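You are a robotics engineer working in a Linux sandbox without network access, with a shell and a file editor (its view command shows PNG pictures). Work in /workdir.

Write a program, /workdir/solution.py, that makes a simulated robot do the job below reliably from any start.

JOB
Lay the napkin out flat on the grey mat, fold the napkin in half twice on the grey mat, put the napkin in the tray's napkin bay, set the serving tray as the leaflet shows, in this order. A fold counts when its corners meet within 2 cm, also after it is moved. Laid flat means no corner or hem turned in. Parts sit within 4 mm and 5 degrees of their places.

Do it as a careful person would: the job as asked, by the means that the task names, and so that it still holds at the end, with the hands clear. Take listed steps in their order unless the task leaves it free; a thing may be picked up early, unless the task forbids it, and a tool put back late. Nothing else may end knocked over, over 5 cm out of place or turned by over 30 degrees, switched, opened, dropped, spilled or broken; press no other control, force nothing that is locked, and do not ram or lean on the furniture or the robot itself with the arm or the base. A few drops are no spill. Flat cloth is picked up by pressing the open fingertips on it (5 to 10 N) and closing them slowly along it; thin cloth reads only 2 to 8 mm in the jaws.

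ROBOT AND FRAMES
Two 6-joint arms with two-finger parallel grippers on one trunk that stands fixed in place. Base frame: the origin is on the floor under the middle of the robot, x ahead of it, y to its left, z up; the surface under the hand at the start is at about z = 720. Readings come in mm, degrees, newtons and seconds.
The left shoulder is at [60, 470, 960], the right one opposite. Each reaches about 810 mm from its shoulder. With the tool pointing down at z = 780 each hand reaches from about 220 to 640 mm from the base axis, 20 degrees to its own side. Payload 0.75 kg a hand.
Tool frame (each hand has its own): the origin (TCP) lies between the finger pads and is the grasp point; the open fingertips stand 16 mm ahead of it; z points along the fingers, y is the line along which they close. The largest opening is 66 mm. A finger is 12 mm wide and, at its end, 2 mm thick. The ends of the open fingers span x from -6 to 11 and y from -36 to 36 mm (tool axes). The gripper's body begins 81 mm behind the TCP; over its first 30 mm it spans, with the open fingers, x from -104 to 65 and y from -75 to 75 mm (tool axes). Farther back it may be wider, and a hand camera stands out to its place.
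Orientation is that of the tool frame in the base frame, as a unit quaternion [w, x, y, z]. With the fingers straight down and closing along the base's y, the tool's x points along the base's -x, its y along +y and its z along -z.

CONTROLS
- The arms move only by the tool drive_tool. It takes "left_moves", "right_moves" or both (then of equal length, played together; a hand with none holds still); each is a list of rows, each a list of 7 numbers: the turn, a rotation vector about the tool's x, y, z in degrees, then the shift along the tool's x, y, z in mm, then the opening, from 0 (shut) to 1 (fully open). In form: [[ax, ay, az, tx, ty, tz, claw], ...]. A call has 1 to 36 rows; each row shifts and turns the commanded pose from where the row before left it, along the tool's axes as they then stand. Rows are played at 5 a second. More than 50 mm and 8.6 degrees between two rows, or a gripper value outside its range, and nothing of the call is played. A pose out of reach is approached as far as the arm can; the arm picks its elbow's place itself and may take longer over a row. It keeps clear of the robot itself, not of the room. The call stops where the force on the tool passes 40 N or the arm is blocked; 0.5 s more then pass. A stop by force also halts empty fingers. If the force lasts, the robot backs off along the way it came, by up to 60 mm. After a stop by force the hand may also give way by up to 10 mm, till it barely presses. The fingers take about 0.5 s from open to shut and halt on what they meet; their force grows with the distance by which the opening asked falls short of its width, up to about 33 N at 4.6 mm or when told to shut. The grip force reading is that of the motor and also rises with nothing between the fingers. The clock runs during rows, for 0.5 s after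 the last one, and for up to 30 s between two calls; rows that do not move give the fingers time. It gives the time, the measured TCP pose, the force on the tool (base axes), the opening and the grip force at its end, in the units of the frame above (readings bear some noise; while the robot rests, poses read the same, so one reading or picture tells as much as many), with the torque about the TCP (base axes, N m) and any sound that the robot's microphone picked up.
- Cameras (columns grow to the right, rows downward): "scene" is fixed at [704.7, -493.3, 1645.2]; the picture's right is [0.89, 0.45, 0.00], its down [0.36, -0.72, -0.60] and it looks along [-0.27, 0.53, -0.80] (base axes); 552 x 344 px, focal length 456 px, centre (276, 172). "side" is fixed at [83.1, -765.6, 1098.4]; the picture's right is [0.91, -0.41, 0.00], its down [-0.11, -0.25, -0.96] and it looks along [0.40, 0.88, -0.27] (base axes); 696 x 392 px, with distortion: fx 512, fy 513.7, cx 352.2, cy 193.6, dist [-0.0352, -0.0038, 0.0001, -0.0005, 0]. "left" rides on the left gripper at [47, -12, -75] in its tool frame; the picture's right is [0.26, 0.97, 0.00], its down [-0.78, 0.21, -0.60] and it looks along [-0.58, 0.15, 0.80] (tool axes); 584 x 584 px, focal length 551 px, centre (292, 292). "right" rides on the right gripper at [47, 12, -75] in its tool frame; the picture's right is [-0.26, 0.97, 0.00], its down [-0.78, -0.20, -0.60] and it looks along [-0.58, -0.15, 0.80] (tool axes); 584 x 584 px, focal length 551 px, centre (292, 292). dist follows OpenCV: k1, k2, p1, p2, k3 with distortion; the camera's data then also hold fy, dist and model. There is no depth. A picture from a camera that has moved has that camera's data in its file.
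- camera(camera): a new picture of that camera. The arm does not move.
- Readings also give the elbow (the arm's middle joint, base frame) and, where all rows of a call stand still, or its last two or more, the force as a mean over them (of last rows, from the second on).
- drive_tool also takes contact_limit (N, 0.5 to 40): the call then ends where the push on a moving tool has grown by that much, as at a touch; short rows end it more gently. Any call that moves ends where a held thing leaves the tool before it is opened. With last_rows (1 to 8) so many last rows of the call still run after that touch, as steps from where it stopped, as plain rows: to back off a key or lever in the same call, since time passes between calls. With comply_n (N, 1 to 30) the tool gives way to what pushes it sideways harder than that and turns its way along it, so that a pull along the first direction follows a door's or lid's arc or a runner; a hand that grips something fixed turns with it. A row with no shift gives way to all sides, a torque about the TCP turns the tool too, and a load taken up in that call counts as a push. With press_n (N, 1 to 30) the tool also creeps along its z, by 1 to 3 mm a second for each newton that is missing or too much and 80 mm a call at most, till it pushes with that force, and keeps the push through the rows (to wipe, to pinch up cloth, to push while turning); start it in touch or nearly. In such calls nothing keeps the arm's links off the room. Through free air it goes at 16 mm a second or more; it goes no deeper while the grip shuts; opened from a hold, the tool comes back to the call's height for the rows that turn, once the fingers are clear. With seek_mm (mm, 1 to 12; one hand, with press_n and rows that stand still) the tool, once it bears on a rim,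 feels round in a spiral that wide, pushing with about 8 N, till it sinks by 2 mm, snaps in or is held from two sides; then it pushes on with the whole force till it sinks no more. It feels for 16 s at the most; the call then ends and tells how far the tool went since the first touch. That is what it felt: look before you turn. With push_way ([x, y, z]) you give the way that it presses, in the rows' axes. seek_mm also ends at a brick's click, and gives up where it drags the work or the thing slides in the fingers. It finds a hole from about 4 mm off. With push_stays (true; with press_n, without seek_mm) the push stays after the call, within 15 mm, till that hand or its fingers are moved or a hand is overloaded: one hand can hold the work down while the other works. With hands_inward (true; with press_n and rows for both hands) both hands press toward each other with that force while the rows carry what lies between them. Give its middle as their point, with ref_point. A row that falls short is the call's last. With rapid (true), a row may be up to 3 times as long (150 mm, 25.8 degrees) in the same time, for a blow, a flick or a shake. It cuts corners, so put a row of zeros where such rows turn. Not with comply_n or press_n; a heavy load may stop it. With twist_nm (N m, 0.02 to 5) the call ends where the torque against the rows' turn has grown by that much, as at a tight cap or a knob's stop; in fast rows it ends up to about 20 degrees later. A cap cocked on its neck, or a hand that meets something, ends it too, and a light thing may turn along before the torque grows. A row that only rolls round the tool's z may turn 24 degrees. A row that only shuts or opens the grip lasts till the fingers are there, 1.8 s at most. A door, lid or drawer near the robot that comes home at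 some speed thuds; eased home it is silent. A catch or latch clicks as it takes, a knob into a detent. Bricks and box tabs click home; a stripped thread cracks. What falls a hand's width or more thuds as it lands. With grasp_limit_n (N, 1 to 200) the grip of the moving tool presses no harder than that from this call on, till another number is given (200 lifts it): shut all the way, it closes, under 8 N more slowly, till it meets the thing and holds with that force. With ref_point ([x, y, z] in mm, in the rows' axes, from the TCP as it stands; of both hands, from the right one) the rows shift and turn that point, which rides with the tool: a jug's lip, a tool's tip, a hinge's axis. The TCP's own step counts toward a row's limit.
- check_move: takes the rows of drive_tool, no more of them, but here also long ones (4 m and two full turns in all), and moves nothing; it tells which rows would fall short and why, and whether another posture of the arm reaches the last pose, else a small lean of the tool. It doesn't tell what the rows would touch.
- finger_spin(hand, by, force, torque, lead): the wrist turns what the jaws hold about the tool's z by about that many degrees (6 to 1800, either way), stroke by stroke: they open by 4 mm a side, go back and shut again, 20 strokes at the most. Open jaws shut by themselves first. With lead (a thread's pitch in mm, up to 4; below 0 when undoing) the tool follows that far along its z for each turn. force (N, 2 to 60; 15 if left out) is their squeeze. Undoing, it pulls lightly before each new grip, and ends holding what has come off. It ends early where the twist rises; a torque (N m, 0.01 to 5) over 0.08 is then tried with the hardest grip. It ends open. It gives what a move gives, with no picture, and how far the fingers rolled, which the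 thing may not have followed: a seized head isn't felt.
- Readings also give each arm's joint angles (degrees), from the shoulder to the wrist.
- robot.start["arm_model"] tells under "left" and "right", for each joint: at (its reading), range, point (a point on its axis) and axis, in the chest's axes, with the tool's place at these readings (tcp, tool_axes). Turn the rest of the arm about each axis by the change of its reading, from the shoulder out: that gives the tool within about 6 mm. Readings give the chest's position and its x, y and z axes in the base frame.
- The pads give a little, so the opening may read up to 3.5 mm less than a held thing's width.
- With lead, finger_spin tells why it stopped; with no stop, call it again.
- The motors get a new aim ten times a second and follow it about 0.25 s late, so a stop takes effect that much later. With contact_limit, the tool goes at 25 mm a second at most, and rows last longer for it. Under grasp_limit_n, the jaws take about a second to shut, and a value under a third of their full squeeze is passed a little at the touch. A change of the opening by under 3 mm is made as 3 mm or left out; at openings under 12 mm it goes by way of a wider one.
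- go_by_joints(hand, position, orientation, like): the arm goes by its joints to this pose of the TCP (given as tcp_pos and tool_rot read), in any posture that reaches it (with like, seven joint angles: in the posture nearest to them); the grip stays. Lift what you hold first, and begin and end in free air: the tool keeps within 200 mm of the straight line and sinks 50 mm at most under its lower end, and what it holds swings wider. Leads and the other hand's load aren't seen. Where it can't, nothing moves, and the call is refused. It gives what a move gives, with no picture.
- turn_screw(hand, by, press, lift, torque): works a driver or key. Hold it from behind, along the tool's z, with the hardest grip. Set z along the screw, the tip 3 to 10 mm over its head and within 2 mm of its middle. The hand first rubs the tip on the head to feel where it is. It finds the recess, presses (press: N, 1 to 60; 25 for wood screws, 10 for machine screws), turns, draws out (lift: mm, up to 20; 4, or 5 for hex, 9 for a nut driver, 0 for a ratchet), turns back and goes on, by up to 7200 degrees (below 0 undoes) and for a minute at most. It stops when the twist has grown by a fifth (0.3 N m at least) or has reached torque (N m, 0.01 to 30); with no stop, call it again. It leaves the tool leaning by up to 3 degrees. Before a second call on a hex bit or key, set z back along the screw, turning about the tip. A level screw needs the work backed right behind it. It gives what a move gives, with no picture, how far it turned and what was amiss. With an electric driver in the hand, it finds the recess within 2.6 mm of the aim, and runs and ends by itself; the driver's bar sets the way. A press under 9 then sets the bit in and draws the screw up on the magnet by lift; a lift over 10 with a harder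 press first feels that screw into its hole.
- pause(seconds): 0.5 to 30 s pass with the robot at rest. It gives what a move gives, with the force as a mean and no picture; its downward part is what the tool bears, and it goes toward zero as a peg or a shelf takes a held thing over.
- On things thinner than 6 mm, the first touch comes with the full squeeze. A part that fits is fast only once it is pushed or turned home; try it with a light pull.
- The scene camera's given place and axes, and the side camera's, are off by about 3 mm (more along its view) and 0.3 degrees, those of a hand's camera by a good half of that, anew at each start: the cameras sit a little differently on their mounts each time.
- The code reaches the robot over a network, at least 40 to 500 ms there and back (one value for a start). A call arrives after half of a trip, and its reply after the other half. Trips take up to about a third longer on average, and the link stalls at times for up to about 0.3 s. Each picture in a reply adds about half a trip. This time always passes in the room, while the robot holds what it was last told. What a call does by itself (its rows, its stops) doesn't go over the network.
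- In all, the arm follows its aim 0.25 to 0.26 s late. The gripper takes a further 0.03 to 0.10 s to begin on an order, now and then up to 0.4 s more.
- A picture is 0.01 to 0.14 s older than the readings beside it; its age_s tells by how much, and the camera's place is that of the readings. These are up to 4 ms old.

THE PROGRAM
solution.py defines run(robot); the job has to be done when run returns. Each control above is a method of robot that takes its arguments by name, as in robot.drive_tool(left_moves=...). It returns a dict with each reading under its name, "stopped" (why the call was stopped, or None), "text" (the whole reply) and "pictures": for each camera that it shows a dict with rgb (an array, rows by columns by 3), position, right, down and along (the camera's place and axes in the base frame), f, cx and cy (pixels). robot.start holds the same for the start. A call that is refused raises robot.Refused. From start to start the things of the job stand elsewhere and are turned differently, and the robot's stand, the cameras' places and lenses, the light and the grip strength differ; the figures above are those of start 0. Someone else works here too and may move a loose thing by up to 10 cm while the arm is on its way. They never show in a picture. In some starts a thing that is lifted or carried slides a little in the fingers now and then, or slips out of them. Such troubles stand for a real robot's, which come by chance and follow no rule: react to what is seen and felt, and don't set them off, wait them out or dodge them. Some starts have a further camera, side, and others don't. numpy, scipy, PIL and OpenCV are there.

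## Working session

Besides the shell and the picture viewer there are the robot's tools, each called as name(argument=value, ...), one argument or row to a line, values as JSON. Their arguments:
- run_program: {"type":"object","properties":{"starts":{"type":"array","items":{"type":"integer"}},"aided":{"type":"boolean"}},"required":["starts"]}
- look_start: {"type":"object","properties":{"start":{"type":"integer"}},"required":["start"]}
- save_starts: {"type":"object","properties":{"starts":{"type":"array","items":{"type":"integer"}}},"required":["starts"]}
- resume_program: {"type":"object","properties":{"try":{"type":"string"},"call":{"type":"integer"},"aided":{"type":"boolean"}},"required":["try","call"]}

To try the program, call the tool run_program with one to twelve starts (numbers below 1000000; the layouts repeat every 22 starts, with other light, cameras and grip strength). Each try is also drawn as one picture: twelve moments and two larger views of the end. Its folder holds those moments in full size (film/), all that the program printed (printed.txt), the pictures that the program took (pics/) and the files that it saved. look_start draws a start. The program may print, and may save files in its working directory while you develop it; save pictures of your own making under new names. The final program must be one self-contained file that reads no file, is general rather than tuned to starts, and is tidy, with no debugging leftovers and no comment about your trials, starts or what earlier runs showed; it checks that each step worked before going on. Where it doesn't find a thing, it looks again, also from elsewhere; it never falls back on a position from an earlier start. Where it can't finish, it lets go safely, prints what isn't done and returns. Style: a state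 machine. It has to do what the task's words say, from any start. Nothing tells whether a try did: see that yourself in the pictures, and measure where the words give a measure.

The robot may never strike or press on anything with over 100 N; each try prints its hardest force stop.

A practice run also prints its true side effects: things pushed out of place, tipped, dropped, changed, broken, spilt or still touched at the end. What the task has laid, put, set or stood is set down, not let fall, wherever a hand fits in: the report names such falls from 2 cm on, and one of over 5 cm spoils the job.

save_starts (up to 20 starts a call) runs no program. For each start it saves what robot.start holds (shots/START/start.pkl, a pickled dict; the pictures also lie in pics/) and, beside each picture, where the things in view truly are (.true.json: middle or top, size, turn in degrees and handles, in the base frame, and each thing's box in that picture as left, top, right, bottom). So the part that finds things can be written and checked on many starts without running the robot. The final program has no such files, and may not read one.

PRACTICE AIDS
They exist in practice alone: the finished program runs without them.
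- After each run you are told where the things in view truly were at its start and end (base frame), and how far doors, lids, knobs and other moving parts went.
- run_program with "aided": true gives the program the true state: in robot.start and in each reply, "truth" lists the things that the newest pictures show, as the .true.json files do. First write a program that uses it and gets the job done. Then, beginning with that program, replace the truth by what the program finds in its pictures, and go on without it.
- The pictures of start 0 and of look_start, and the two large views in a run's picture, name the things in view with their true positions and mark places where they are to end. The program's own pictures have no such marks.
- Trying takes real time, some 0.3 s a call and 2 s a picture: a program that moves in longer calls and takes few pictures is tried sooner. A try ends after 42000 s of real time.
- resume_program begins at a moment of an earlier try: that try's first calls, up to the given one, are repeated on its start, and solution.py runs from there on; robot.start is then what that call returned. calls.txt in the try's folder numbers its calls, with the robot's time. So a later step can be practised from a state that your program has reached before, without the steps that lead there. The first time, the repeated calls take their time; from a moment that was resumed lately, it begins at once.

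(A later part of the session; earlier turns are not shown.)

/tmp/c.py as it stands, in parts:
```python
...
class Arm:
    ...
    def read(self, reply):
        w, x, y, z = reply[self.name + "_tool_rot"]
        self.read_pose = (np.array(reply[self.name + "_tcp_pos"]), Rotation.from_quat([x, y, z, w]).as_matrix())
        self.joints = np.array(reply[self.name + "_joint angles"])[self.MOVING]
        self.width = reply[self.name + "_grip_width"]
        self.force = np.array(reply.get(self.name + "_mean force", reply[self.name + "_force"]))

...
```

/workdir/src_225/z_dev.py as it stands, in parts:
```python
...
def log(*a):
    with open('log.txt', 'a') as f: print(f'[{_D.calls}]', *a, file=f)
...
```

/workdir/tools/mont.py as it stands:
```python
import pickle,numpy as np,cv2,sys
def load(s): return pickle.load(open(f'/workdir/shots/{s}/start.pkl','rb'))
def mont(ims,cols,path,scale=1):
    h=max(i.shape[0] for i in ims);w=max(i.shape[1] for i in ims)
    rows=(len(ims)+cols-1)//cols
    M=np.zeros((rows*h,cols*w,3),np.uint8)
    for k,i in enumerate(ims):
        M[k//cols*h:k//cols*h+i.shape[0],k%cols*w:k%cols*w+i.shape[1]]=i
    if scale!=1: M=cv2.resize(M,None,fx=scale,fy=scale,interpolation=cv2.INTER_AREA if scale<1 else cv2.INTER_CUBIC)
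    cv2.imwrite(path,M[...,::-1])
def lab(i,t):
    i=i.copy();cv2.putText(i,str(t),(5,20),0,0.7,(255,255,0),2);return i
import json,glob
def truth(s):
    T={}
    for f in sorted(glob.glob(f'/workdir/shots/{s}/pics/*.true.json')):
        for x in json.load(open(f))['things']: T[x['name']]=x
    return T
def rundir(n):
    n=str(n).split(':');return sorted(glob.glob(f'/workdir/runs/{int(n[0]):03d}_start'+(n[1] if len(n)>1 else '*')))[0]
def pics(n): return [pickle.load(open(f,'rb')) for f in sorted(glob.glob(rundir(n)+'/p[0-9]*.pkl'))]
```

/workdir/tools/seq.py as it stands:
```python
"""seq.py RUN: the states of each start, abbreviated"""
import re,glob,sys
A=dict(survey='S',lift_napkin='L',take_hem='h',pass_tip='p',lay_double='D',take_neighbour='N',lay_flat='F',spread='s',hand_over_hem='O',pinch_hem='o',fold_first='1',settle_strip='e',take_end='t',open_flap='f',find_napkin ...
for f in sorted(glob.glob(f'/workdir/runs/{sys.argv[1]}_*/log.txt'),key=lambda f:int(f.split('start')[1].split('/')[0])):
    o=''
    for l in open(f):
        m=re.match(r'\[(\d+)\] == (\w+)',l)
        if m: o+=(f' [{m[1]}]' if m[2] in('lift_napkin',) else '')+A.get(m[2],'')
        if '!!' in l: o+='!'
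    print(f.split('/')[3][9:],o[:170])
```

```bash
cd /workdir; head -c 22000 src/f_cloth.py
```

```text
# ------------------------------------------------------ handling the napkin

CLOTH = TABLE + 1       # where the fingertips meet flat cloth
ANY_ROLL = (0, 90, -90, 155, -155)
PATIENCE = 4800.0       # after so many seconds the napkin is not taken up anew


class NapkinSteps:
    """The states that take the napkin from a heap to the tray's bay. Each returns the next one."""

    def look_down(self, spot, height=500.0, level=CLOTH, beyond=-np.inf, wide=False):
        """See the lying napkin from above: all of it that lies to the left of beyond."""
        arm, spot, views = self.left, at(spot, TABLE), []
        spots = [spot + heading(arm.azimuth(spot) + side) * 100 for side in (-90, 90)] if wide else [spot]
        while len(views) < len(spots):
            self.body.go(arm, arm.overlooking(spots[len(views)], height), speed=230)
            _D.tag = 'down'  #D
            views.append(self.body.view(arm))
            if len(views) == len(spots):
                napkin = Lying(views, level)
                hidden = napkin.hidden[napkin.hidden[:, 1] > beyond]
                if len(hidden) > 4 and len(views) < 6:
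                    spots.append(at(hidden[np.argmax(norm(hidden[:, None] - spots).min(1))], TABLE))
        self.napkin_place = napkin.frame.middle
        nap('   seen', False); log('   views', len(views), 'share', round(napkin.share, 2), 'size', napkin.frame.size, 'yaw', round(napkin.frame.yaw, 1), 'at', napkin.frame.middle[:2])  #D
        return napkin

    def look_round(self, arm, grip, level, distance):
        """See the lower end of the hanging napkin from three sides."""
        target = at(grip, level)
        stops = {angle: arm.sighting(target - heading(arm.azimuth(target) + angle) * distance, target)
                 for angle in range(-80, 81, 5)}
        stops = {angle: stop for angle, stop in stops.items() if stop and (90 if level > 1000 else 240) < stop[0][0] < 560}
        if not stops:
            raise Trouble("the hanging napkin cannot be looked at")
        least, most = min(stops) + 40, max(stops) - 40
        middle = np.clip(0, least, most) if least < most else (least + most) / 2
        views = []
        for angle in (middle - 40, middle, middle + 40):
            self.body.go(arm, stops[min(stops, key=lambda other: abs(other - angle))], speed=240)
            _D.tag = 'round!'  #D
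            views.append(self.body.view(arm))
        hanging = Hanging(views, grip)
        nap('   hang', False); log('   grip', grip, 'tip', hanging.tip, hanging.sure)  #D
        return hanging

    def rest(self, arm):
        return arm.aim((260, 300 * arm.side, 1050), 30, opening=JAW)

    def find_napkin(self):
        """Look for the napkin all over the table."""
        views = []
        for arm, ys in ((self.right, (-250, -50)), (self.left, (100, 350, 620))):
            self.body.go_both([self.rest(self.left)], [self.rest(self.right)], speed=230)
            for y in ys:
                self.body.go(arm, arm.overlooking(np.array([430, y, TABLE]), 500), speed=230)
                views.append(self.body.view(arm))
        self.napkin_place = Lying(views, TABLE + 15).frame.middle
        return "lift_napkin"

    def lift_napkin(self):
        """Pinch the napkin where it sticks out farthest, which is at a corner or near one."""
        body, left = self.body, self.left
        if body.time > PATIENCE:
            return "finish"
        self.visits.clear()
        body.go(self.right, self.rest(self.right), speed=230)
        napkin = self.look_down(self.napkin_place, 420, BAY_FLOOR + 3)
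        middle = napkin.points.mean(0)
        inward, depth = (24, 6) if self.tray.margin(middle) > 0 else (42, 24)
        spots = napkin.outline + unit(middle - napkin.outline) * inward
        awkward = ((self.bay.margin(spots) < 32) & (self.tray.margin(spots) > -40) | (spots[:, 0] < 250)
                   | (norm((spots - left.shoulder)[:, :2]) > 650) | (norm(spots - self.missed) < 20) | (napkin.depth(spots) < depth))
        scores = (norm(spots - middle) if self.wanted is None else -norm(spots - self.wanted)) - 1000 * awkward
        spot = spots[scores.argmax()]
        if napkin.share > 0.6:
            # Held a little beside a corner, the napkin hangs with its side corners apart.
            spot = spots[np.argmax(scores - 1000 * (norm(spots - spot) < 25))]
        floor = BAY_FLOOR if self.bay.margin(spot) > 0 else TRAY_TOP if self.tray.margin(spot) > 0 else TABLE
        spot = self.missed = at(spot, floor + 1)
        yaw = left.standing_yaw(spot, left.handy(spot, bearing(spot - middle), 50))
        body.pinch(left, spot, left.standing(spot, yaw), 40 if floor > TABLE else 58, within=5)
        self.missed, self.wanted = np.zeros(3), None
        body.go(left, left.aim(at(spot, TABLE + 120), 15), left.aim(at(middle, TABLE + 450), 60))
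        self.napkin_place = np.array([360.0, 100.0, TABLE])
        return "take_hem"

    def hands(self):
        """The hand that holds the napkin, and the other one."""
        for arm in self.body.arms:
            if arm.holds:
                return arm, self.body.other(arm)
        raise Trouble("the napkin slipped from the hand")

    def hang_up(self):
        """Hold the napkin so that its tip hangs before the other hand's camera, and see it there."""
        holder, taker = self.hands()
        high = np.array([320.0, 130.0 * holder.side, 1400.0 if holder is self.left else 1560.0])
        self.body.move({holder: [holder.aim(high, 80)], taker: [self.rest(taker)]})
        for _ in range(2):
            try:
                self.hanging = self.look_round(taker, holder.place, 1100, 340)
                rise = min(1100 - self.hanging.tip[2], 1570 - high[2])
                if abs(rise) < 50 and self.hanging.sure:
                    return "pass_tip"
            except Trouble:
                rise = -150
            high = high + rise * UP
            self.body.go(holder, holder.aim(high, 80))
        self.hanging = self.look_round(taker, holder.place, 1110, 340)
        return "pass_tip"

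    def pass_tip(self):
        """Take the hanging napkin's lowest tip, a corner, with the free hand, and let it hang from that."""
        body, (holder, taker) = self.body, self.hands()
        hanging, side = self.hanging, holder.side
        spot = hanging.tip + np.clip(hanging.section(15)[0] - hanging.tip, -8, 15) * [0.7, 0.7, 1]
        half = hanging.section(27)[1]
        R = min((taker.nearest_attitude(spot - 25 * UP, 155, roll) for roll in (0, -30, 30, -55, 55)),
                key=lambda axes: max(abs(axes[:, 1] @ half), 12))
        log('   half', half, 'across', round(abs(R[:, 1] @ half)))  #D
        self.close_on(taker, spot - R[:, 2] * 3, R, R[:, 2] * 60 + 10 * UP)
        length, low, high = holder.place[2] - taker.place[2], taker.place, np.array([340.0, 40.0 * side, 1410.0])
        body.move({holder: [holder.aim(low + length * np.array([0, 0.65 * side, 0.4]), 60),
                            holder.aim(high + length * np.array([0, 0.6 * side, -0.55]), 50)],
                   taker: [taker.aim(low + [0, -20 * side, 40], 110), taker.aim(high, 90)]})
        body.grip(holder, JAW)
        body.go(holder, holder.aim(holder.place + [-30, 100 * side, -60], 50))
        return "take_hem"

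    def close_on(self, arm, grip, R, way):
        """Come along a way to hanging cloth and close on it."""
        lean, roll, side = arm.stance(grip, R)
        before = (grip - way, R if arm.reaches(grip - way, R) else arm.nearest_attitude(grip - way, lean, roll, side), JAW)
        self.body.go(arm, before)
        _D.tag = 'near!'; self.body.view(arm)  #D
        self.body.go(arm, (grip - unit(way) * 6, R, JAW), speed=120)
        self.body.settle(arm, grip, within=3)
        _D.tag = 'at!'; self.body.view(arm)  #D
        self.body.grip(arm, 0, 2)
        show(arm, '   closed')  #D
        if not arm.holds:
            self.body.go(arm, before)
            raise Trouble("the fingers missed the hanging napkin")

    def take_hem(self):
        """With one corner in the left hand, take a hem close to the opposite corner, where it hangs singly."""
        left, right = self.left, self.right
        if self.hands()[0] is right:
            return "hang_up"
        self.body.go(left, left.aim((340, 40, 1460), 90))
        try:
            hanging = self.look_round(right, left.place, 980, 290)
        except Trouble:
            hanging = None
        if not hanging or left.place[2] - hanging.tip[2] < 1.17 * NAPKIN:
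            return "hang_up"
        middle, half = hanging.section(48)
        options = []
        for hem in (middle + half, middle - half):
            for off in range(-40, 41, 10):
                for lean in (115, 100, 85, 70):
                    yaw = bearing(middle - hem) + off
                    R = facing(yaw, lean)
                    grip = hanging.tip + (hem - hanging.tip) * 0.5 + R[:, 2] * 4
                    if right.reaches(grip, R) and right.reaches(grip - R[:, 2] * 70, R):
                        awkward = max(0, abs(wrap(yaw - right.azimuth(grip) - 10)) - 30)
                        options.append((abs(off) + 0.5 * (115 - lean) + 0.6 * awkward, grip, R))
        if not options:
            raise Trouble("no hem of the hanging napkin is within reach")
        _, grip, R = min(options, key=lambda option: option[0])
        log('   section', middle, half, 'grip', grip, 'yaw', round(bearing(R[:, 2])))  #D
        self.close_on(right, grip, R, R[:, 2] * 70)
        return "lay_double"

    def lay_double(self):
        """Lay the napkin down doubled on a slant, which leaves a neighbour of the right hand's corner bare."""
        body, left, right = self.body, self.left, self.right
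        chord = min(norm(left.place - right.place), 456)
        radius = 765 + np.clip(0.75 * (self.mat.middle[1] - 520), -120, 0)
        low = np.array([330.0, 20.0, 1020.0])
        lefts = [left.aim(low + (chord - 15) * unit([0.1, 0.4, 0.9]), 80),
                 left.aim(low + [0, 40, 10] + (chord - 15) * unit([0.2, 0.9, 0.5]), 50, -50)]
        rights = [right.rolled(low, 130, -80), right.rolled(low + [0, 40, 10], 110, -90)]
        for azimuth, height, slack in ((72, 315, 8), (68.5, 265, 8), (61, 140, 8), (57, 45, 36)):
            way = heading(azimuth)
            lefts.append(left.aim(at(right.shoulder + way * (radius + chord - slack), TABLE + height), 0, azimuth - 180))
            rights.append(right.rolled(at(right.shoulder + way * radius, TABLE + max(height, 180)), 70, -90))
        body.go_both(lefts[:3], rights[:3], speed=170)
        body.wait(0.5)
        nap('hung')  #D
        body.go_both(lefts[3:], rights[3:], speed=130)
        if not left.holds or not right.holds:
            raise Trouble("the napkin slipped from a hand")
        self.bare_side = bearing(left.tips - right.tips) + 118
        body.grip(left, JAW, 2)
        body.go(left, left.aim(left.place + [0, 30, 120]))
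        return "take_neighbour"

    def take_neighbour(self):
        """Pinch the bare corner with the left hand."""
        body, left, right = self.body, self.left, self.right
        napkin = self.look_down(right.tips + heading(self.bare_side - 63) * 240, 400, beyond=np.inf)
        corner, hems, cut = napkin.corner(self.bare_side)
        held, free = sorted(hems, key=lambda hem: -hem @ unit(right.tips - corner))
        log('   corner', corner, 'cut', round(cut), 'apart', round(norm(corner - right.tips)), 'held', round(bearing(held)), round(bearing(right.tips - corner)))  #D
        spot = corner + free * 33 + held * 14
        if (cut > 26.5 or not 0.55 < norm(corner - right.tips) / NAPKIN < 1.1 or self.tray.margin(spot) > -32
                or held @ unit(at(right.tips - corner, 0)) < 0.9):
            raise Trouble("no neighbouring corner lies bare")
        try:
            body.pinch(left, spot, left.standing(spot, bearing(held)), 40, within=4)
        except Trouble:
            spot = spot + free * 8 + held * 6
            body.pinch(left, spot, left.standing(spot, bearing(held)), 50, within=4)
        if left.width > 2.95:
            body.let_go(left)
            raise Trouble("two corners were pinched together")
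        body.go(left, left.aim(left.place + 80 * UP + 20 * held, 0, bearing(held)), speed=120)
        if cut < 13 and self.visits["take_neighbour"] < 4 and napkin.has_like_hems(corner, hems):
            # The cloth folds truer when such a corner is the right hand's, so the napkin is hung from this one.
            log('   like hems')  #D
            body.grip(right, JAW, 2)
            body.go_both([left.aim(at(spot, TABLE + 480), 60)], [self.rest(right)])
            return "take_hem"
        return "lay_flat"

    def lay_flat(self):
        """Hold the napkin up by two neighbouring corners and draw it down toward the robot."""
        body, left, right = self.body, self.left, self.right
        far, near = right.within_reach(min(645, self.mat.middle[0] + 150), 768), right.within_reach(312, 686)
        back = unit(at(far - near, 0))
        across = np.cross(UP, back)

        def pair(p, lean, roll, drop=0.0):
            return left.aim(p + across * 335 - drop * UP, 0, bearing(-across)), right.rolled(p, lean, roll)

        high = pair(far + 400 * UP, 70, -165)
        body.go_both([left.aim((520, 450, 1080), 0, -100), high[0]], [right.rolled((500, 120, 1100), 70, -130), high[1]], speed=170)
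        body.wait(1.5)
        nap('curtain')  #D
        body.go_both(*zip(pair(far - back * 22 + 370 * UP, 70, -165), pair((far + near) / 2 + 200 * UP, 60, -160),
                          pair(near + back * 52 + 72 * UP, 48, -150, 15), pair(near + 42 * UP, 40, -150, 2)), speed=150)
        nap('laid')  #D
        if not left.holds or not right.holds:
            raise Trouble("the napkin slipped from a hand")
        body.grip(right, 30, 2)
        body.go(right, (right.place - right.pose[1][:, 2] * 90 - back * 20, None, None))
        body.smooth_out(left, back * 14)
        body.go(right, self.rest(right), speed=230)
        self.napkin_place = near + (back + across) * NAPKIN / 2
        return "spread"

    def clearance(self, outline):
        """How far an outline keeps inside the mat and off the tray."""
        return np.minimum(self.mat.margin(outline), -self.tray.margin(outline)).min(-1)

    def pressable(self, spots):
        return (self.tray.margin(spots) < -45) & (norm((spots - self.left.shoulder)[..., :2]) < 640) & (spots[..., 0] > 235)

    def shift(self, napkin, size, cost):
        """Slide the napkin by that spot and way which bring it to the frame of least cost; it turns as it trails the fingers."""
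        frame = napkin.frame
        spots = napkin.points[np.abs(napkin.depth(napkin.points) - 32) < CELL]
        spots = spots[self.pressable(spots)]
        if not len(spots):
            raise Trouble("the napkin cannot be slid from where it lies")
        spots = spots[np.unique(bearing(spots - frame.middle) // 9, return_index=True)[1], None, None]
        lever, lead = norm(spots - frame.middle), bearing(spots - frame.middle)
        skew, run = np.arange(-56.0, 57, 4)[:, None], np.arange(20.0, 330, 8)
        trail = lever + frame.size @ frame.size / 12 / lever
        turned = skew - 2 * np.degrees(np.arctan(np.tan(np.radians(skew) / 2) * np.exp(-run / trail)))
        goals = spots + heading(lead + skew) * run[:, None]
        ends = Frame(goals - heading(lead + turned) * lever[..., None], frame.yaw + turned, size)
        costs = cost(ends) + 0.02 * run + 0.006 * skew ** 2 + 1e4 * ~self.pressable(goals)
        best = np.unravel_index(costs.argmin(), costs.shape)
        log('   shift', spots[best[0], 0, 0], goals[best], 'skew', skew[best[1]], 'to', ends.middle[best], round(ends.yaw[best]))  #D
        self.body.slide(self.left, spots[best[0], 0, 0], goals[best], turned[best])
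        self.napkin_place, self.napkin_yaw = ends.middle[best], ends.yaw[best]

    def pull(self, napkin, way, moved=0.0):
        """Slide the napkin straight that way by its leading edge."""
        way, middle = at(way, 0), napkin.points.mean(0) + moved
        spots = napkin.points[napkin.depth(napkin.points) > 30] + moved
        spots = spots[self.pressable(spots) & self.pressable(spots + way)]
        if not len(spots):
            raise Trouble("the napkin cannot be slid from where it lies")
        spot = spots[np.argmax((spots - middle) @ way - 2 * norm(np.cross(spots - middle, way)))]
        log('   pull', spot, way)  #D
        self.body.slide(self.left, spot, spot + way)
        self.napkin_place = napkin.frame.middle + moved + way

    def bring_onto_mat(self, napkin, squaring):
        """Slide the open napkin clear onto the mat and close to the right arm; squaring is the cost of a degree askew."""
        def cost(frame):
            too_near, askew = 240 - frame.corners[..., 0].min(-1), np.abs(wrap(frame.yaw - self.mat.yaw, 90)) - 10
            return (0.07 * norm(frame.middle - self.right.shoulder) - np.minimum(self.clearance(frame.outline), 24)
                    + np.maximum(too_near, 0) + squaring * np.maximum(askew, 0))
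        self.shift(napkin, (NAPKIN, NAPKIN), cost)

    def fetch_corner(self, napkin, index):
        """Slide the open napkin until that corner is within the left hand's reach, if need be a little off the mat."""
        def cost(frame):
            on_mat, off_tray = self.mat.margin(frame.outline).min(-1), -self.tray.margin(frame.outline).max(-1)
            too_far = norm((frame.corners[..., index, :] - self.left.shoulder)[..., :2]) - 630
            lacks = np.maximum([too_far, 10 - on_mat, -25 - on_mat, 14 - off_tray, 215 - frame.corners[..., 0].min(-1)], 0)
            return np.tensordot([1, 0.3, 2, 2, 2], lacks, 1)
        self.shift(napkin, (NAPKIN, NAPKIN), cost)

    def turn_out(self, corner, out, cut):
        """Lift a corner that lies tucked under, and set it down tip first."""
        body, left = self.body, self.left
        spot = corner - out * (2 * cut + 14)
        R = left.standing(spot, left.standing_yaw(spot, bearing(out)))
        body.pinch(left, spot, R, 50, within=4)
        body.go(left, left.poised(spot + out * 20 + 45 * UP, turn(np.cross(out, UP) * 25) @ R), speed=100)
        nap('ear'); pic(body, left, 'ear')  #D
        body.go(left, left.poised(spot + out * 12 + 24 * UP, R), speed=100)
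        body.smooth_out(left, -out * 20)

    def spread(self):
        """Slide the napkin onto the mat and work out its ripples and turned corners."""
        tugs = stretches = shifts = 0
        ears, fetched = np.zeros(4, int), None
        for _ in range(18):
            napkin = self.look_down(self.napkin_place, wide=True)
            if napkin.share < (0.84 if tugs else 0.7):
                raise Trouble("the napkin does not lie open")
            if fetched is None and self.clearance(napkin.outline) < 5:
                self.bring_onto_mat(napkin, 7 if shifts >= 2 else 0)
                shifts += 1
                continue
            corners, hems, cuts = napkin.corners()
            lacks, self.wanted = NAPKIN - norm(corners - np.roll(corners, 1, 0)), corners[0]
            short, long = sorted(corners[2:] - corners[:2], key=norm)
            log('   sides', NAPKIN - lacks, 'cuts', np.round(cuts), 'diagonals', round(norm(short)), round(norm(long)))  #D
            turned = cuts - np.where(ears > 0, 13, 9.5)
            worst = turned.argmax() if fetched is None else fetched
            ridge = 6 * tugs if self.red_hems else 0        # an earlier fold may have left one
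            open_wide = fetched is not None or napkin.share > 0.94 - ridge / NAPKIN and (lacks.max() < 12 + ridge or cuts.max() > 20)
            if open_wide and turned[worst] > 0 and ears[worst] < 4:
                out = -unit(hems[worst].sum(0))
                if fetched is None and norm((corners[worst] - self.left.shoulder)[:2]) > 655:
                    log('   fetch', worst)  #D
                    self.fetch_corner(napkin, worst)
                    fetched = worst
                    continue
                ears[worst] += 1
                log('   ear', worst, ears[worst])  #D
                with suppress(Trouble):
                    if ears[worst] % 2:
                        self.body.wipe(self.left, corners[worst] - out * 1.4 * cuts[worst], out, 0.6 * cuts[worst] + 24)
                    else:
                        self.turn_out(corners[worst], out, cuts[worst])
            elif fetched is not None:
                pass
            elif cuts.max() < 13 and norm(long) - norm(short) > 10 and stretches < 2:
                # Ripples shorten one diagonal; they are drawn out from both of its ends.
                stretches, way = stretches + 1, unit(short) * 50
                self.pull(napkin, way)
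                self.pull(napkin, -way, moved=way)
            elif open_wide and turned[worst] <= 0:
                self.flat, self.wanted = napkin, None
                return "mark_hem"
            elif tugs < 2 and not open_wide:
                tugs, worst = tugs + 1, np.argmax(cuts + np.maximum(lacks, np.roll(lacks, -1)).clip(0))
                self.pull(napkin, unit(napkin.frame.middle - corners[worst]) * 80)
            else:
                break
            fetched = None
        raise Trouble("the napkin does not lie flat")

    def pinch_middle(self, spot, R, cloth, probes):
        """Pinch so much cloth close by a spot on the middle line, which has a red stripe on one side and a light one on the other.

        The stripes are read at each probe: a way toward the far hem, a distance along it and about the length of cloth up to there.
        """
        body, left = self.body, self.left
        body.go(left, (spot - R[:, 2] * TIP + 50 * UP, R, JAW), speed=180)
        _D.tag = 'line!'  #D
        view, red = body.view(left), CHECK / 4 if self.red_hems["far"] else -CHECK / 4
        lines = [run - length + wrap(red_stripe(view, spot + way * ru
```

```bash
cd /workdir; python3 tools/seq.py 227 | cut -c1-900 | grep -A3 -E "355|361|364|366" | head -40; grep -hE "corner |TROUBLE|trouble|!!" runs/227_start355/log.txt | cut -c1-200 | head -40
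```

```text
355 S [29]LhDN!hphDN!hphDN!hphDNFs! [243]LhphphDNFs! [432]LhphphDN!hphDN!hphDN!hphDN!hphDNF!hph! [739]Lhp
358 S [29]LhphphDN!hphDNFsmOo1evt2cfcW!cWB! [460]LhphphDNhDNFsmOo1evt2cfcWBBP+!P++!P!P!P!P!P!P!P!P!P!P!P!P!P!
361 S [29]LhDN!hphDN!hphDN!hphDN!hphDN!hphDN!hph! [339]LhphphDNFs! [452]Lhphph!hDN!hphDN!hphDN!hphDN!hph
362 S [29]LhphphDNFsmOo1evt2cfc! [406]LhDNFsmOo1evt2!evt2cfcW!cW!cW!cW!cW!cW!c! [968]LhDN!hph!h!hDNFs! [1170]Lh
364 S [29]LhDN!hphDN!hphDN!hphDN!hphDN!hphDN!hph! [315]LhphphDN!hphDN!hphDN!hphDN!hphDN!hph! [585]Lhphph
366 S [29]LhDN!hphDNFsmOo1evt2cfc! [328]LhphphDN!hphDNhphphDNFsmOo!s! [701]LhphphphphDNFs
368 S [29]Lh!h!hDNFsmOo1evt2cfcW!cWBB! [394]LhDNFsmOo1ev! [621]LhphphDNFsmOo1evt2cfcW!cW!cWB! [1043]Lhphphphp
369 S [29]LhDNFsmOo1evt2cfcWBP+++++^++!P+!PP+C
372 S [29]LhDNFsmO!smOo1evt2cfcWBBP++++++++^C
[63]    corner [323.3 279.5 721. ] cut 6 apart 279 held -69 -64
[71] !! take_neighbour stopped in row 5 (left hand): the held thing left the tool; the commanded pose is now the measured one
[115]    corner [380.9 276.  721. ] cut 6 apart 262 held -79 -78
[131] !! take_neighbour two corners were pinched together
[173]    corner [329.  263.4 721. ] cut 28 apart 267 held -53 -63
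[173] !! take_neighbour no neighbouring corner lies bare
[216]    corner [324.9 267.9 721. ] cut 19 apart 272 held -62 -62
[239] !! spread the napkin does not lie open
[335]    corner [346.5 301.6 721. ] cut 26 apart 290 held -75 -70
[428] !! spread the napkin does not lie flat
[515]    corner [329.7 263.2 721. ] cut 29 apart 269 held -68 -62
[515] !! take_neighbour no neighbouring corner lies bare
[557]    corner [356.8 239.8 721. ] cut 29 apart 244 held -65 -66
[557] !! take_neighbour no neighbouring corner lies bare
[606]    corner [358.7 190.8 721. ] cut 36 apart 226 held -66 -59
[606] !! take_neighbour no neighbouring corner lies bare
[652]    corner [334.8 240.5 721. ] cut 30 apart 244 held -65 -62
[652] !! take_neighbour no neighbouring corner lies bare
[694]    corner [356.7 254.6 721. ] cut 23 apart 247 held -72 -70
[706] !! lay_flat the napkin slipped from a hand
[734] !! take_hem too often
```

```bash
cd /workdir; cat src/d_cloth_sight.py | head -c 9500
```

```text
# ------------------------------------------------------- seeing the napkin

NAPKIN = 372.0      # length of a hem
CHECK = NAPKIN / 12.5   # period of its pattern


def redness(rgb):
    r, g, b = np.moveaxis(rgb / (rgb.sum(-1, keepdims=True) + 40), -1, 0)
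    return r - g - 1.6 * np.abs(g - b - 0.004) - np.maximum(g - b - 0.025, 0)


def checks(red):
    """The red checks of the napkin and the pink ones that adjoin them."""
    pink = cv2.morphologyEx((red > 0.028).astype(np.uint8), cv2.MORPH_OPEN, disc(3))
    strong = cv2.morphologyEx((red > 0.085).astype(np.uint8), cv2.MORPH_OPEN, disc(3))
    _, labels = cv2.connectedComponents(pink)
    return np.isin(labels, np.unique(labels[(strong > 0) & (pink > 0)])).astype(np.uint8)


def outline_in(view, distance):
    """Where a picture shows the napkin (1), something else (0) or nothing that can be told (-1)."""
    per_mm = view.focal[0] / distance
    mask = cv2.morphologyEx(checks(redness(balanced(view))), cv2.MORPH_CLOSE, disc(24 * per_mm))
    mask = cv2.dilate(mask, disc(6 * per_mm)).astype(np.int8)
    mask[view.free() == 0] = -1
    return mask


def sample(image, pixels, outside):
    u = np.round(pixels).astype(int)
    inside = (u >= 0).all(-1) & (u < image.shape[1::-1]).all(-1)
    return np.where(inside, image[np.where(inside, u[..., 1], 0), np.where(inside, u[..., 0], 0)], outside)


def red_stripe(view, spot, way):
    """How far that way from a spot the middle of the nearest red stripe lies."""
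    steps, rows = np.arange(-44.0, 45.0), np.arange(-30.0, 31.0, 2)[:, None]
    red = view.shows(redness(balanced(view)), spot + rows[..., None] * np.cross(way, UP) + steps[:, None] * way)
    weights = np.isfinite(red) * np.cos(steps / 90 * np.pi) ** 2 * np.cos(rows / 64 * np.pi) + 1e-9
    red = np.clip(np.nan_to_num(red), 0, 0.25)
    wave = ((red - np.average(red, 1, weights, keepdims=True)) * weights).sum(0) @ np.exp(-2j * np.pi / CHECK * steps)
    return -CHECK * np.angle(wave) / (2 * np.pi)


def arch_mouth(view, spot, way):
    """The shadow under an arch in a hem that runs across that way, close by the spot."""
    points = spot + np.arange(-26.0, 17.0)[:, None, None] * way + np.arange(-28.0, 29.0)[:, None] * np.cross(way, UP)
    light = cv2.GaussianBlur(np.nan_to_num(view.shows(view.rgb[..., 0], points), nan=255), (0, 0), 3)
    log('   mouth', points.reshape(-1, 3)[light.argmin()] - spot, round(light.min() / np.median(light[0]), 2))  #D
    if light.min() > 0.8 * np.median(light[0]):
        raise Trouble("the hem did not rise")
    return points.reshape(-1, 3)[light.argmin()]


def under_stripe(view, frame, red):
    """How wide a stripe of that colour, the under half's first, a low view shows along the left end of the strip's crease."""
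    points = frame.place(np.arange(-30.0, 110) - frame.size[0] / 2, frame.size[1] / 2 - np.arange(18.0, 78)[:, None])
    rgb = np.nan_to_num(view.shows(balanced(view), points))
    image = (rgb[..., 0] - rgb[..., 1]) / (rgb.sum(-1) + 40)
    pink = cv2.morphologyEx((image > np.median(image[:, :10]) + 0.04).astype(np.uint8), cv2.MORPH_OPEN, disc(3))
    profile = np.take_along_axis(image, ndimage.grey_opening(pink.argmax(1), 23)[:, None] + np.arange(56), 1).mean(0)
    like = (profile > np.percentile(profile, (12, 88)).mean()) == red
    log('   wall', np.round(profile[:40:2] * 100).astype(int).tolist())  #D
    return 4 + like[4:].argmin() if like[4] else 0


def relief(views, points):
    """How high over a grid of points the views agree best on the pattern."""
    images, heights, misfits = [np.log(balanced(view) + 20) for view in views], np.arange(-4.0, 40), []
    with warnings.catch_warnings(action="ignore"):
        for height in heights:
            layers = np.array([view.shows(image, points + height * UP) for view, image in zip(views, images)])
            layers -= np.nanmean(layers + 0 * layers.sum(0), (1, 2), keepdims=True)
            misfits.append(cv2.GaussianBlur(np.fmin(np.sqrt(np.nanvar(layers, 0, ddof=1).sum(-1)), 0.3), (0, 0), 2))
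    return ndimage.median_filter(heights[np.argmin(misfits, 0)], 5)


class Hanging:
    """The lower end of the hanging napkin, carved out by its outlines in several views."""

    def __init__(self, views, grip):
        self.views = views
        self.masks = [outline_in(view, norm(view.eye[:2] - grip[:2])) for view in views]
        span = np.arange(-170, 171, 4.0)
        grid = np.stack(np.meshgrid(grip[0] + span, grip[1] + span, np.arange(max(grip[2] - 600, TABLE + 40), grip[2] - 80, 4.0),
                                    indexing="ij"), -1)
        votes = np.array([sample(mask, view.project(grid), -1) for view, mask in zip(views, self.masks)])
        labels, _ = ndimage.label((votes != 0).all(0) & ((votes > 0).sum(0) >= 2), np.ones((3, 3, 3)))
        sizes = np.bincount(labels.ravel(), minlength=2)[1:]
        log('   voxels', sorted(sizes)[-3:])  #D
        if sizes.max() < 200:
            raise Trouble("the napkin is not seen hanging from the hand")
        self.tip = self.lowest(grid[np.isin(labels, 1 + np.flatnonzero(sizes > 0.05 * sizes.max()))])
        # Seen edge-on, the very tip is too thin to show, so one view may miss it.
        self.tip = self.lowest(grid[(norm(grid - self.tip) < 38) & ((votes > 0).sum(0) >= 2)])
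        self.sure = all(sample(mask, view.project(self.tip - 12 * UP), -1) >= 0 for view, mask in zip(views, self.masks))

    @staticmethod
    def lowest(points):
        points = points[points[:, 2] < points[:, 2].min() + 3]
        return points[np.argmin(norm(points - np.median(points, 0)))] + UP

    def section(self, height):
        """The middle of the napkin that far above its tip, and the way from there to one of its hems."""
        middle = self.tip
        for level in np.linspace(0, height, int(height / 6) + 1)[1:]:
            middle = at(middle, self.tip[2] + level)
            acrosses, middles, halves = [], [], []
            steps = np.arange(-level * 1.5 - 15, level * 1.5 + 15)
            for view, mask in zip(self.views, self.masks):
                across = unit(np.cross(UP, middle - view.eye))
                runs, count = ndimage.label(sample(mask, view.project(middle + steps[:, None] * across), -1) > 0)
                if count:
                    run = steps[runs == runs[runs > 0][np.argmin(np.abs(steps[runs > 0]))]]
                    acrosses.append(across[:2])
                    middles.append(run.mean())
                    halves.append(max(np.ptp(run) / 2 - 3, 0))
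            if len(acrosses) < 2:
                raise Trouble("the napkin's tip is not seen clearly")
            middle = middle + at(np.linalg.lstsq(acrosses, middles, rcond=None)[0], 0)
        ways = np.array([heading(a) for a in range(0, 180, 3)])
        shares = np.abs(ways[:, :2] @ np.transpose(acrosses))
        lengths = np.minimum(shares @ halves / (shares ** 2).sum(1), 1.1 * height)
        best = np.argmin(norm(shares * lengths[:, None] - halves))
        return middle, ways[best] * lengths[best]


class Lying:
    """The outline and pattern of the napkin where it lies, from views above it."""

    def __init__(self, views, level=TABLE + 1):
        self.level, points = level, plan(level)
        images = [balanced(view) for view in views]
        self.red = mosaic(views, map(redness, images), points)
        pink, strong = (cv2.morphologyEx((self.red > least).astype(np.uint8), cv2.MORPH_OPEN, disc(3))
                        for least in (0.026, 0.085))
        pink &= cv2.dilate(strong, disc(44 / CELL))
        labels, _ = ndimage.label(cv2.morphologyEx(pink, cv2.MORPH_CLOSE, disc(34 / CELL)))
        sizes = np.bincount(labels.ravel(), minlength=2)[1:] * CELL ** 2
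        if sizes.max() < 0.04 * NAPKIN ** 2:
            raise Trouble("the napkin is not seen")
        self.mask = self.with_white_checks(labels == 1 + sizes.argmax(), mosaic(views, [rgb.min(-1) for rgb in images], points))
        self.share = self.mask.sum() * CELL ** 2 / NAPKIN ** 2
        self.points = points[self.mask]
        self.outline = points[self.mask & ~ndimage.binary_erosion(self.mask)]
        self.hidden = points[self.mask & ndimage.binary_dilation(np.isnan(self.red), iterations=3)]
        middle, size, yaw = cv2.minAreaRect(self.outline[:, :2].astype(np.float32))
        self.frame = Frame(middle, wrap(yaw, 90), np.array(size if abs(wrap(yaw, 180)) < 45 else size[::-1]) + CELL)

    @staticmethod
    def with_white_checks(mask, light):
        """Add the light patches on the border of the coloured checks, unless they reach far out as the table does."""
        gap = ndimage.distance_transform_edt(~mask) * CELL
        ground = smoothed(np.where((gap > 14) & (gap < 30), light, np.nan), 10)
        patches, _ = ndimage.label((gap > 0) & (light > 1.3 * ground) & (light > 0.5 * np.nanpercentile(light[mask], 80)))
        mask = mask | ~np.isin(patches, [0, *np.unique(patches[gap > 20])])
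        labels, _ = ndimage.label(cv2.morphologyEx(mask.astype(np.uint8), cv2.MORPH_OPEN, disc(3)))
        return ndimage.binary_fill_holes(labels == 1 + np.bincount(labels.ravel())[1:].argmax())

    def depth(self, spots):
        """How far inside the outline the spots lie."""
        cells = np.moveaxis(np.asarray(spots)[..., :2] - PLAN_CORNER, -1, 0) / CELL
        return ndimage.map_coordinates(ndimage.distance_transform_edt(self.mask) * CELL, cells.reshape(2, -1), order=1)

    def stripes(self, spot, yaws, reach=36.0):
        """Strength and phase, 
```

```bash
cd /workdir; cat tools/geo.py | head -60; cat > tools/nb.py <<'E'
import re,sys,glob,collections
import numpy as np
rows=collections.defaultdict(list)
for d in sorted(glob.glob('/workdir/runs/*_start*')):
    run=int(d.split('/')[-1].split('_')[0]); st=int(d.split('start')[-1])
    if run<int(sys.argv[1]): continue
    try: L=open(d+'/log.txt').read().split('\n')
    except: continue
    for i,l in enumerate(L):
        m=re.search(r'corner \[.*cut (\d+) apart (\d+)',l)
        if m:
            bad=''
            for k in L[i+1:i+14]:
                if '!! take_neighbour' in k: bad='!' if 'bare' in k else '2' if 'two' in k else 'x'; break
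                if 'lay_flat' in k or 'take_hem' in k: break
            rows[st%22].append(f"{m.group(1)}{bad}")
for k in sorted(rows): print(k,' '.join(rows[k]))
E
python3 tools/nb.py 200; grep -h "mat " runs/227_start3*/log.txt | cut -c1-160 | head -14
```

```text
import sys;sys.path.insert(0,'/workdir/tools')
import os;os.path.exists("/workdir/view/m.png") and os.remove("/workdir/view/m.png")
from mont import *
from scipy.spatial.transform import Rotation as Rot
from scipy.optimize import least_squares
np.set_printoptions(suppress=True,precision=2,linewidth=200)
def camR(p):
    R=np.array([p['right'],p['down'],p['along']]).T
    u,_,vt=np.linalg.svd(R); return u@vt
def proj(p,X,R=None,C=None):
    R=camR(p) if R is None else R; C=p['position'] if C is None else C
    c=(np.atleast_2d(X)-C)@R
    x=c[:,:2]/c[:,2:]
    if 'dist' in p:
        k=p['dist'];r2=(x**2).sum(1,keepdims=True);x=x*(1+k[0]*r2+k[1]*r2**2)
    return x*[p['f'],p.get('fy',p['f'])]+[p['cx'],p['cy']]
def circ(c,r,n=40):
    a=np.linspace(0,2*np.pi,n);return np.c_[c[0]+r*np.cos(a),c[1]+r*np.sin(a),np.full(n,c[2])]
def trayT(t):
    a=np.radians(t['yaw']+90);R=np.array([[np.cos(a),-np.sin(a),0],[np.sin(a),np.cos(a),0],[0,0,1]])
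    return lambda X:np.atleast_2d(X)@R.T+[t['centre'][0],t['centre'][1],0]
def draw(im,p,X,col=(0,255,255),R=None,C=None,s=1):
    R_=camR(p) if R is None else R; C_=p['position'] if C is None else C
    if (((X-C_)@R_)[:,2]<10).any(): return
    u=proj(p,X,R,C)
    cv2.polylines(im,[np.round((u*s-0.5)*16).astype(np.int32)],False,col,1,cv2.LINE_AA,4)
def overlay(p,T,R=None,C=None):
    im=p['rgb'].copy();f=trayT(T['serving tray'])
    rect=np.array([[-165,-135,740],[165,-135,740],[165,135,740],[-165,135,740],[-165,-135,740.]])
    for i in range(4): draw(im,p,f(np.linspace(rect[i],rect[i+1],2)),R=R,C=C)
    for k,r,z in [('salt pot',22,766),('oregano pot',22,766),('pepper pot',22,766),('oil cruet',11,815),('blue lid',22,728),('green lid',22,728),('black lid',22,728),('yellow stopper',11.5,744)]:
        draw(im,p,circ([*T[k]['centre'][:2],z],r),R=R,C=C)
    return im
def ortho(p,x0,x1,y0,y1,z,res=1.0,f=None,R=None,C=None):
    xs=np.arange(x1,x0,-res);ys=np.arange(y1,y0,-res)
    X=np.stack([*np.meshgrid(xs,ys,indexing='ij'),np.full((len(xs),len(ys)),float(z))],-1).reshape(-1,3)
    if f: X=f(X)
    u=(proj(p,X,R,C)-0.5).reshape(len(xs),len(ys),2).astype(np.float32)
    return cv2.remap(p['rgb'],u[...,0],u[...,1],cv2.INTER_CUBIC)
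def grid(im,x1,y1,res,step=50):
    im=im.copy()
    for x in np.arange(np.floor(x1/step)*step,x1-im.shape[0]*res,-step):
        r=int((x1-x)/res);cv2.line(im,(0,r),(12,r),(0,255,255),1);cv2.putText(im,str(int(x)),(14,r+4),0,0.4,(0,255,255),1)
    for y in np.arange(np.floor(y1/step)*step,y1-im.shape[1]*res,-step):
        r=int((y1-y)/res);cv2.line(im,(r,0),(r,12),(0,255,255),1);cv2.putText(im,str(int(y)),(r-10,24),0,0.4,(0,255,255),1)
    return im
import types
def lib():
    m=types.ModuleType('lib'); src=''.join(open(f).read() for f in sorted(glob.glob('/workdir/src/[a-y]_*.py')))
    m.log=print; exec(compile(src,'lib','exec'),m.__dict__); return m
_model=load(0)['arm_model']
def mkview(S,p):
    arm=None
    if p['cam'] in('left','right'):
        st=dict(p['read']);st['arm_model']=_model
        arm=S.Arm(p['cam'],st)
        if 'cal' in p: arm.offsets,arm.mount=p['cal'][p['cam']]
    return S.View(p['cam'],p,arm)
def tr(p,name):
    for t in p['truth'] or []:
0 4 7 5 5 3 82 15 4 52 16 5
1 28! 5 5 4 5 4 5
2 5 30! 21! 31! 26 30! 5 8 24!
3 4 5 36! 7 8 6 17 17 6 25 222 6x 62 28! 19 26 29! 29! 36! 30! 23
4 7 6 16 3 5 4 7 5 23 4 17 7
5 5 4 24 26 7 25 12! 6 5 30! 4
6 4 4 27! 6 30! 27! 16 5 8
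7 22 25 5 3 5
8 28! 5 5 17 18 8 4
9 27! 6 9 15 5 6 4 25! 5 14 9 12 4 8 6 19 172 30! 162 192 28! 29! 13 30! 27! 142 242
10 26! 4! 33! 5 32! 9 18! 5 16 5 34! 6 3 5 7 26! 17
11 6 6 5 26 12 28! 17 6 6
12 5 30! 5 28! 30! 34! 27! 28! 28! 5 30! 28! 24 27! 31! 28! 29! 30! 262 30! 30! 30! 28! 29!
13 6 52 7 31! 112
14 5 6 22 4 6 6 29! 28! 4 42! 7 6 8
15 6 6 7 4 6 5 4 152 26
16 5 4 14 4 6 5 23 9
17 30! 15 4 5 26! 19 5 17 62 62 25 6
18 5 7 24 4 31! 6 72 5
19 5! 31! 23! 20! 29! 32! 8 10 6 6 5 6
20 27! 8 4 17 4 27! 5 5 7
21 4 20 4
[24]    mat [474. 518. 720.] 1.14
[24]    mat [514. 370. 720.] 1.18
[24]    mat [566. 318. 720.] 1.53
[24]    mat [530. 372. 720.] 0.89
[24]    mat [568. 418. 720.] 0.7
[24]    mat [516. 566. 720.] 1.13
[24]    mat [568. 324. 720.] 1.36
[24]    mat [572. 416. 720.] 1.29
[24]    mat [516. 368. 720.] 1.31
[24]    mat [472. 422. 720.] 1.27
[24]    mat [522. 376. 720.] 1.06
```

```bash
cd /workdir/tools; sed -n 60,100p geo.py; cat > nbp.py <<'E'
from geo import *
ims=[]
for a in sys.argv[1].split():
    P=[p for p in pics(a) if p['state']=='take_neighbour' and p['tag'].startswith('down')]
    for p in P[int(sys.argv[2]):int(sys.argv[3])]:
        ims.append(lab(cv2.resize(p['rgb'][::-1,::-1].copy(),(400,400)),f"{a} c{p['calls']}"))
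mont(ims,4,'/workdir/view/m.png')
E
python3 nbp.py "227:364 227:361 227:355" 0 4; grep -n "def corner" -A32 ../src/d_cloth_sight.py | head -80
```

```text
    for t in p['truth'] or []:
        if t['name']==name: return t
def marked(S,p):
    v=mkview(S,p);im=p['rgb'].copy();n=tr(p,'napkin')
    if n:
        for k,u in enumerate(v.project(np.array(n['own_corners']))):
            if abs(u).max()<3000:
                cv2.circle(im,tuple(int(x) for x in u),6,(0,255,255),1);cv2.putText(im,str(k),(int(u[0])+7,int(u[1])),0,0.5,(0,255,255),1)
    return im
def vortho(v,x0,x1,y0,y1,z=721,res=1.0):
    xs=np.arange(x1,x0,-res);ys=np.arange(y1,y0,-res)
    X=np.stack([*np.meshgrid(xs,ys,indexing='ij'),np.full((len(xs),len(ys)),float(z))],-1)
    u=v.project(X).astype(np.float32)
    return cv2.remap(v.rgb,u[...,0],u[...,1],cv2.INTER_CUBIC)
def topview(S,p,box=(250,750,0,600),res=1.0):
    im=grid(vortho(mkview(S,p),*box,721,res),box[1],box[3],res);n=tr(p,'napkin')
    if n:
        for k,c in enumerate(n['own_corners']):
            u=(int((box[3]-c[1])/res),int((box[1]-c[0])/res));cv2.circle(im,u,4,(0,255,255),1);cv2.putText(im,str(k),(u[0]+5,u[1]),0,0.5,(0,255,255),1)
    return im
import re
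def survey(S,s,run=101):
    P=pics(f'{run}:{s}'); txt=open(rundir(f'{run}:{s}')+'/printed.txt').read(); L=[l for l in txt.splitlines() if l.startswith('[')]
    cal={n:[np.array(json.loads(x)) for x in re.findall(r'\[.*?\]',l)] for n,l in zip(('left','right'),L)}
    T={}
    for p in P:
        p['cal']=cal
        for t in p['truth']: T[t['name']]=t
    return [mkview(S,p) for p in P if p['cam']!='scene'],T
189:    def corner(self, outward):
190-        """The corner that points about that way: its place, the ways of its hems and how much is cut off it."""
191-        point = self.outline[np.argmax(self.outline @ heading(outward))]
192-        near = self.points[norm(self.points - point) < 50]
193-        yaw = self.threads(near.mean(0), bearing(near.mean(0) - point) - 45 + np.arange(-30.0, 31.0))
194-        hems = heading([yaw, yaw + 90])
195-        place = at((np.min(near @ hems.T, 0) - CELL / 2) @ hems, self.level)
196-        return place, hems, norm(self.outline - place).min()
197-
198-    def has_like_hems(self, corner, hems):
199-        """Whether both hems of a corner run along stripes of the same colour."""
200-        first, second = self.stripes(corner + hems.sum(0) * 46, bearing(-hems), 44)
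201-        return abs(np.angle(first / second)) < 1.1
202-
203:    def corners(self):
204-        """What corner() tells, for all four in the order of the frame's."""
205-        return [np.array(values) for values in zip(*[self.corner(self.frame.yaw + angle) for angle in (-135, -45, 45, 135)])]
206-
207-    def hem(self, outward):
208-        """A point for each millimetre of the hem that faces that way, from its right end on."""
209-        first, last = (self.corner(outward + angle)[0] for angle in (-55, 55))
210-        along = unit(last - first)
211-        out = np.cross(along, UP)
212-        runs, rises = (self.outline - first) @ along, (self.outline - first) @ out
213-        steps = np.arange(30, norm(last - first) - 25, 15)
214-        knots = np.array([first, *(first + along * step + out * rises[np.abs(runs - step) < 4].max() for step in steps), last])
215-        done = np.concatenate([[0], np.cumsum(norm(np.diff(knots, axis=0)))])
216-        return np.stack([np.interp(np.arange(done[-1]), done, column) for column in knots.T], -1)
217-
218-    def align(self, yaw):
219-        """Take the side that is nearest to that yaw for the frame's x axis."""
220-        quarters = round((yaw - self.frame.yaw) / 90)
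221-        self.frame = Frame(self.frame.middle, self.frame.yaw + 90 * quarters, np.roll(self.frame.size, quarters))
222-        return self.frame
223-
224-
225-class Layers:
226-    """The folded napkin's corner that lies ahead in its frame and to that side, seen from close above.
227-
228-    The top layer's corner is found by its checks; reds tells which of its two hems run along red stripes.
229-    """
230-
231-    def __init__(self, view, napkin, side, reds):
232-        frame, red, steps, fits = napkin.frame, redness(balanced(view)), np.arange(-110.0, 30), []
233-        wave = np.clip(3 * np.cos((np.arange(-44, -1) + 2.5) / CHECK * 2 * np.pi), -1, 1)
234-        rows, columns = (0.5 + wave * (0.5 if is_red else -0.5) for is_red in reds)
235-        pattern = (0.07 * np.add.outer(rows, columns) + 0.09 * np.outer(rows, columns)).astype(np.float32)
```

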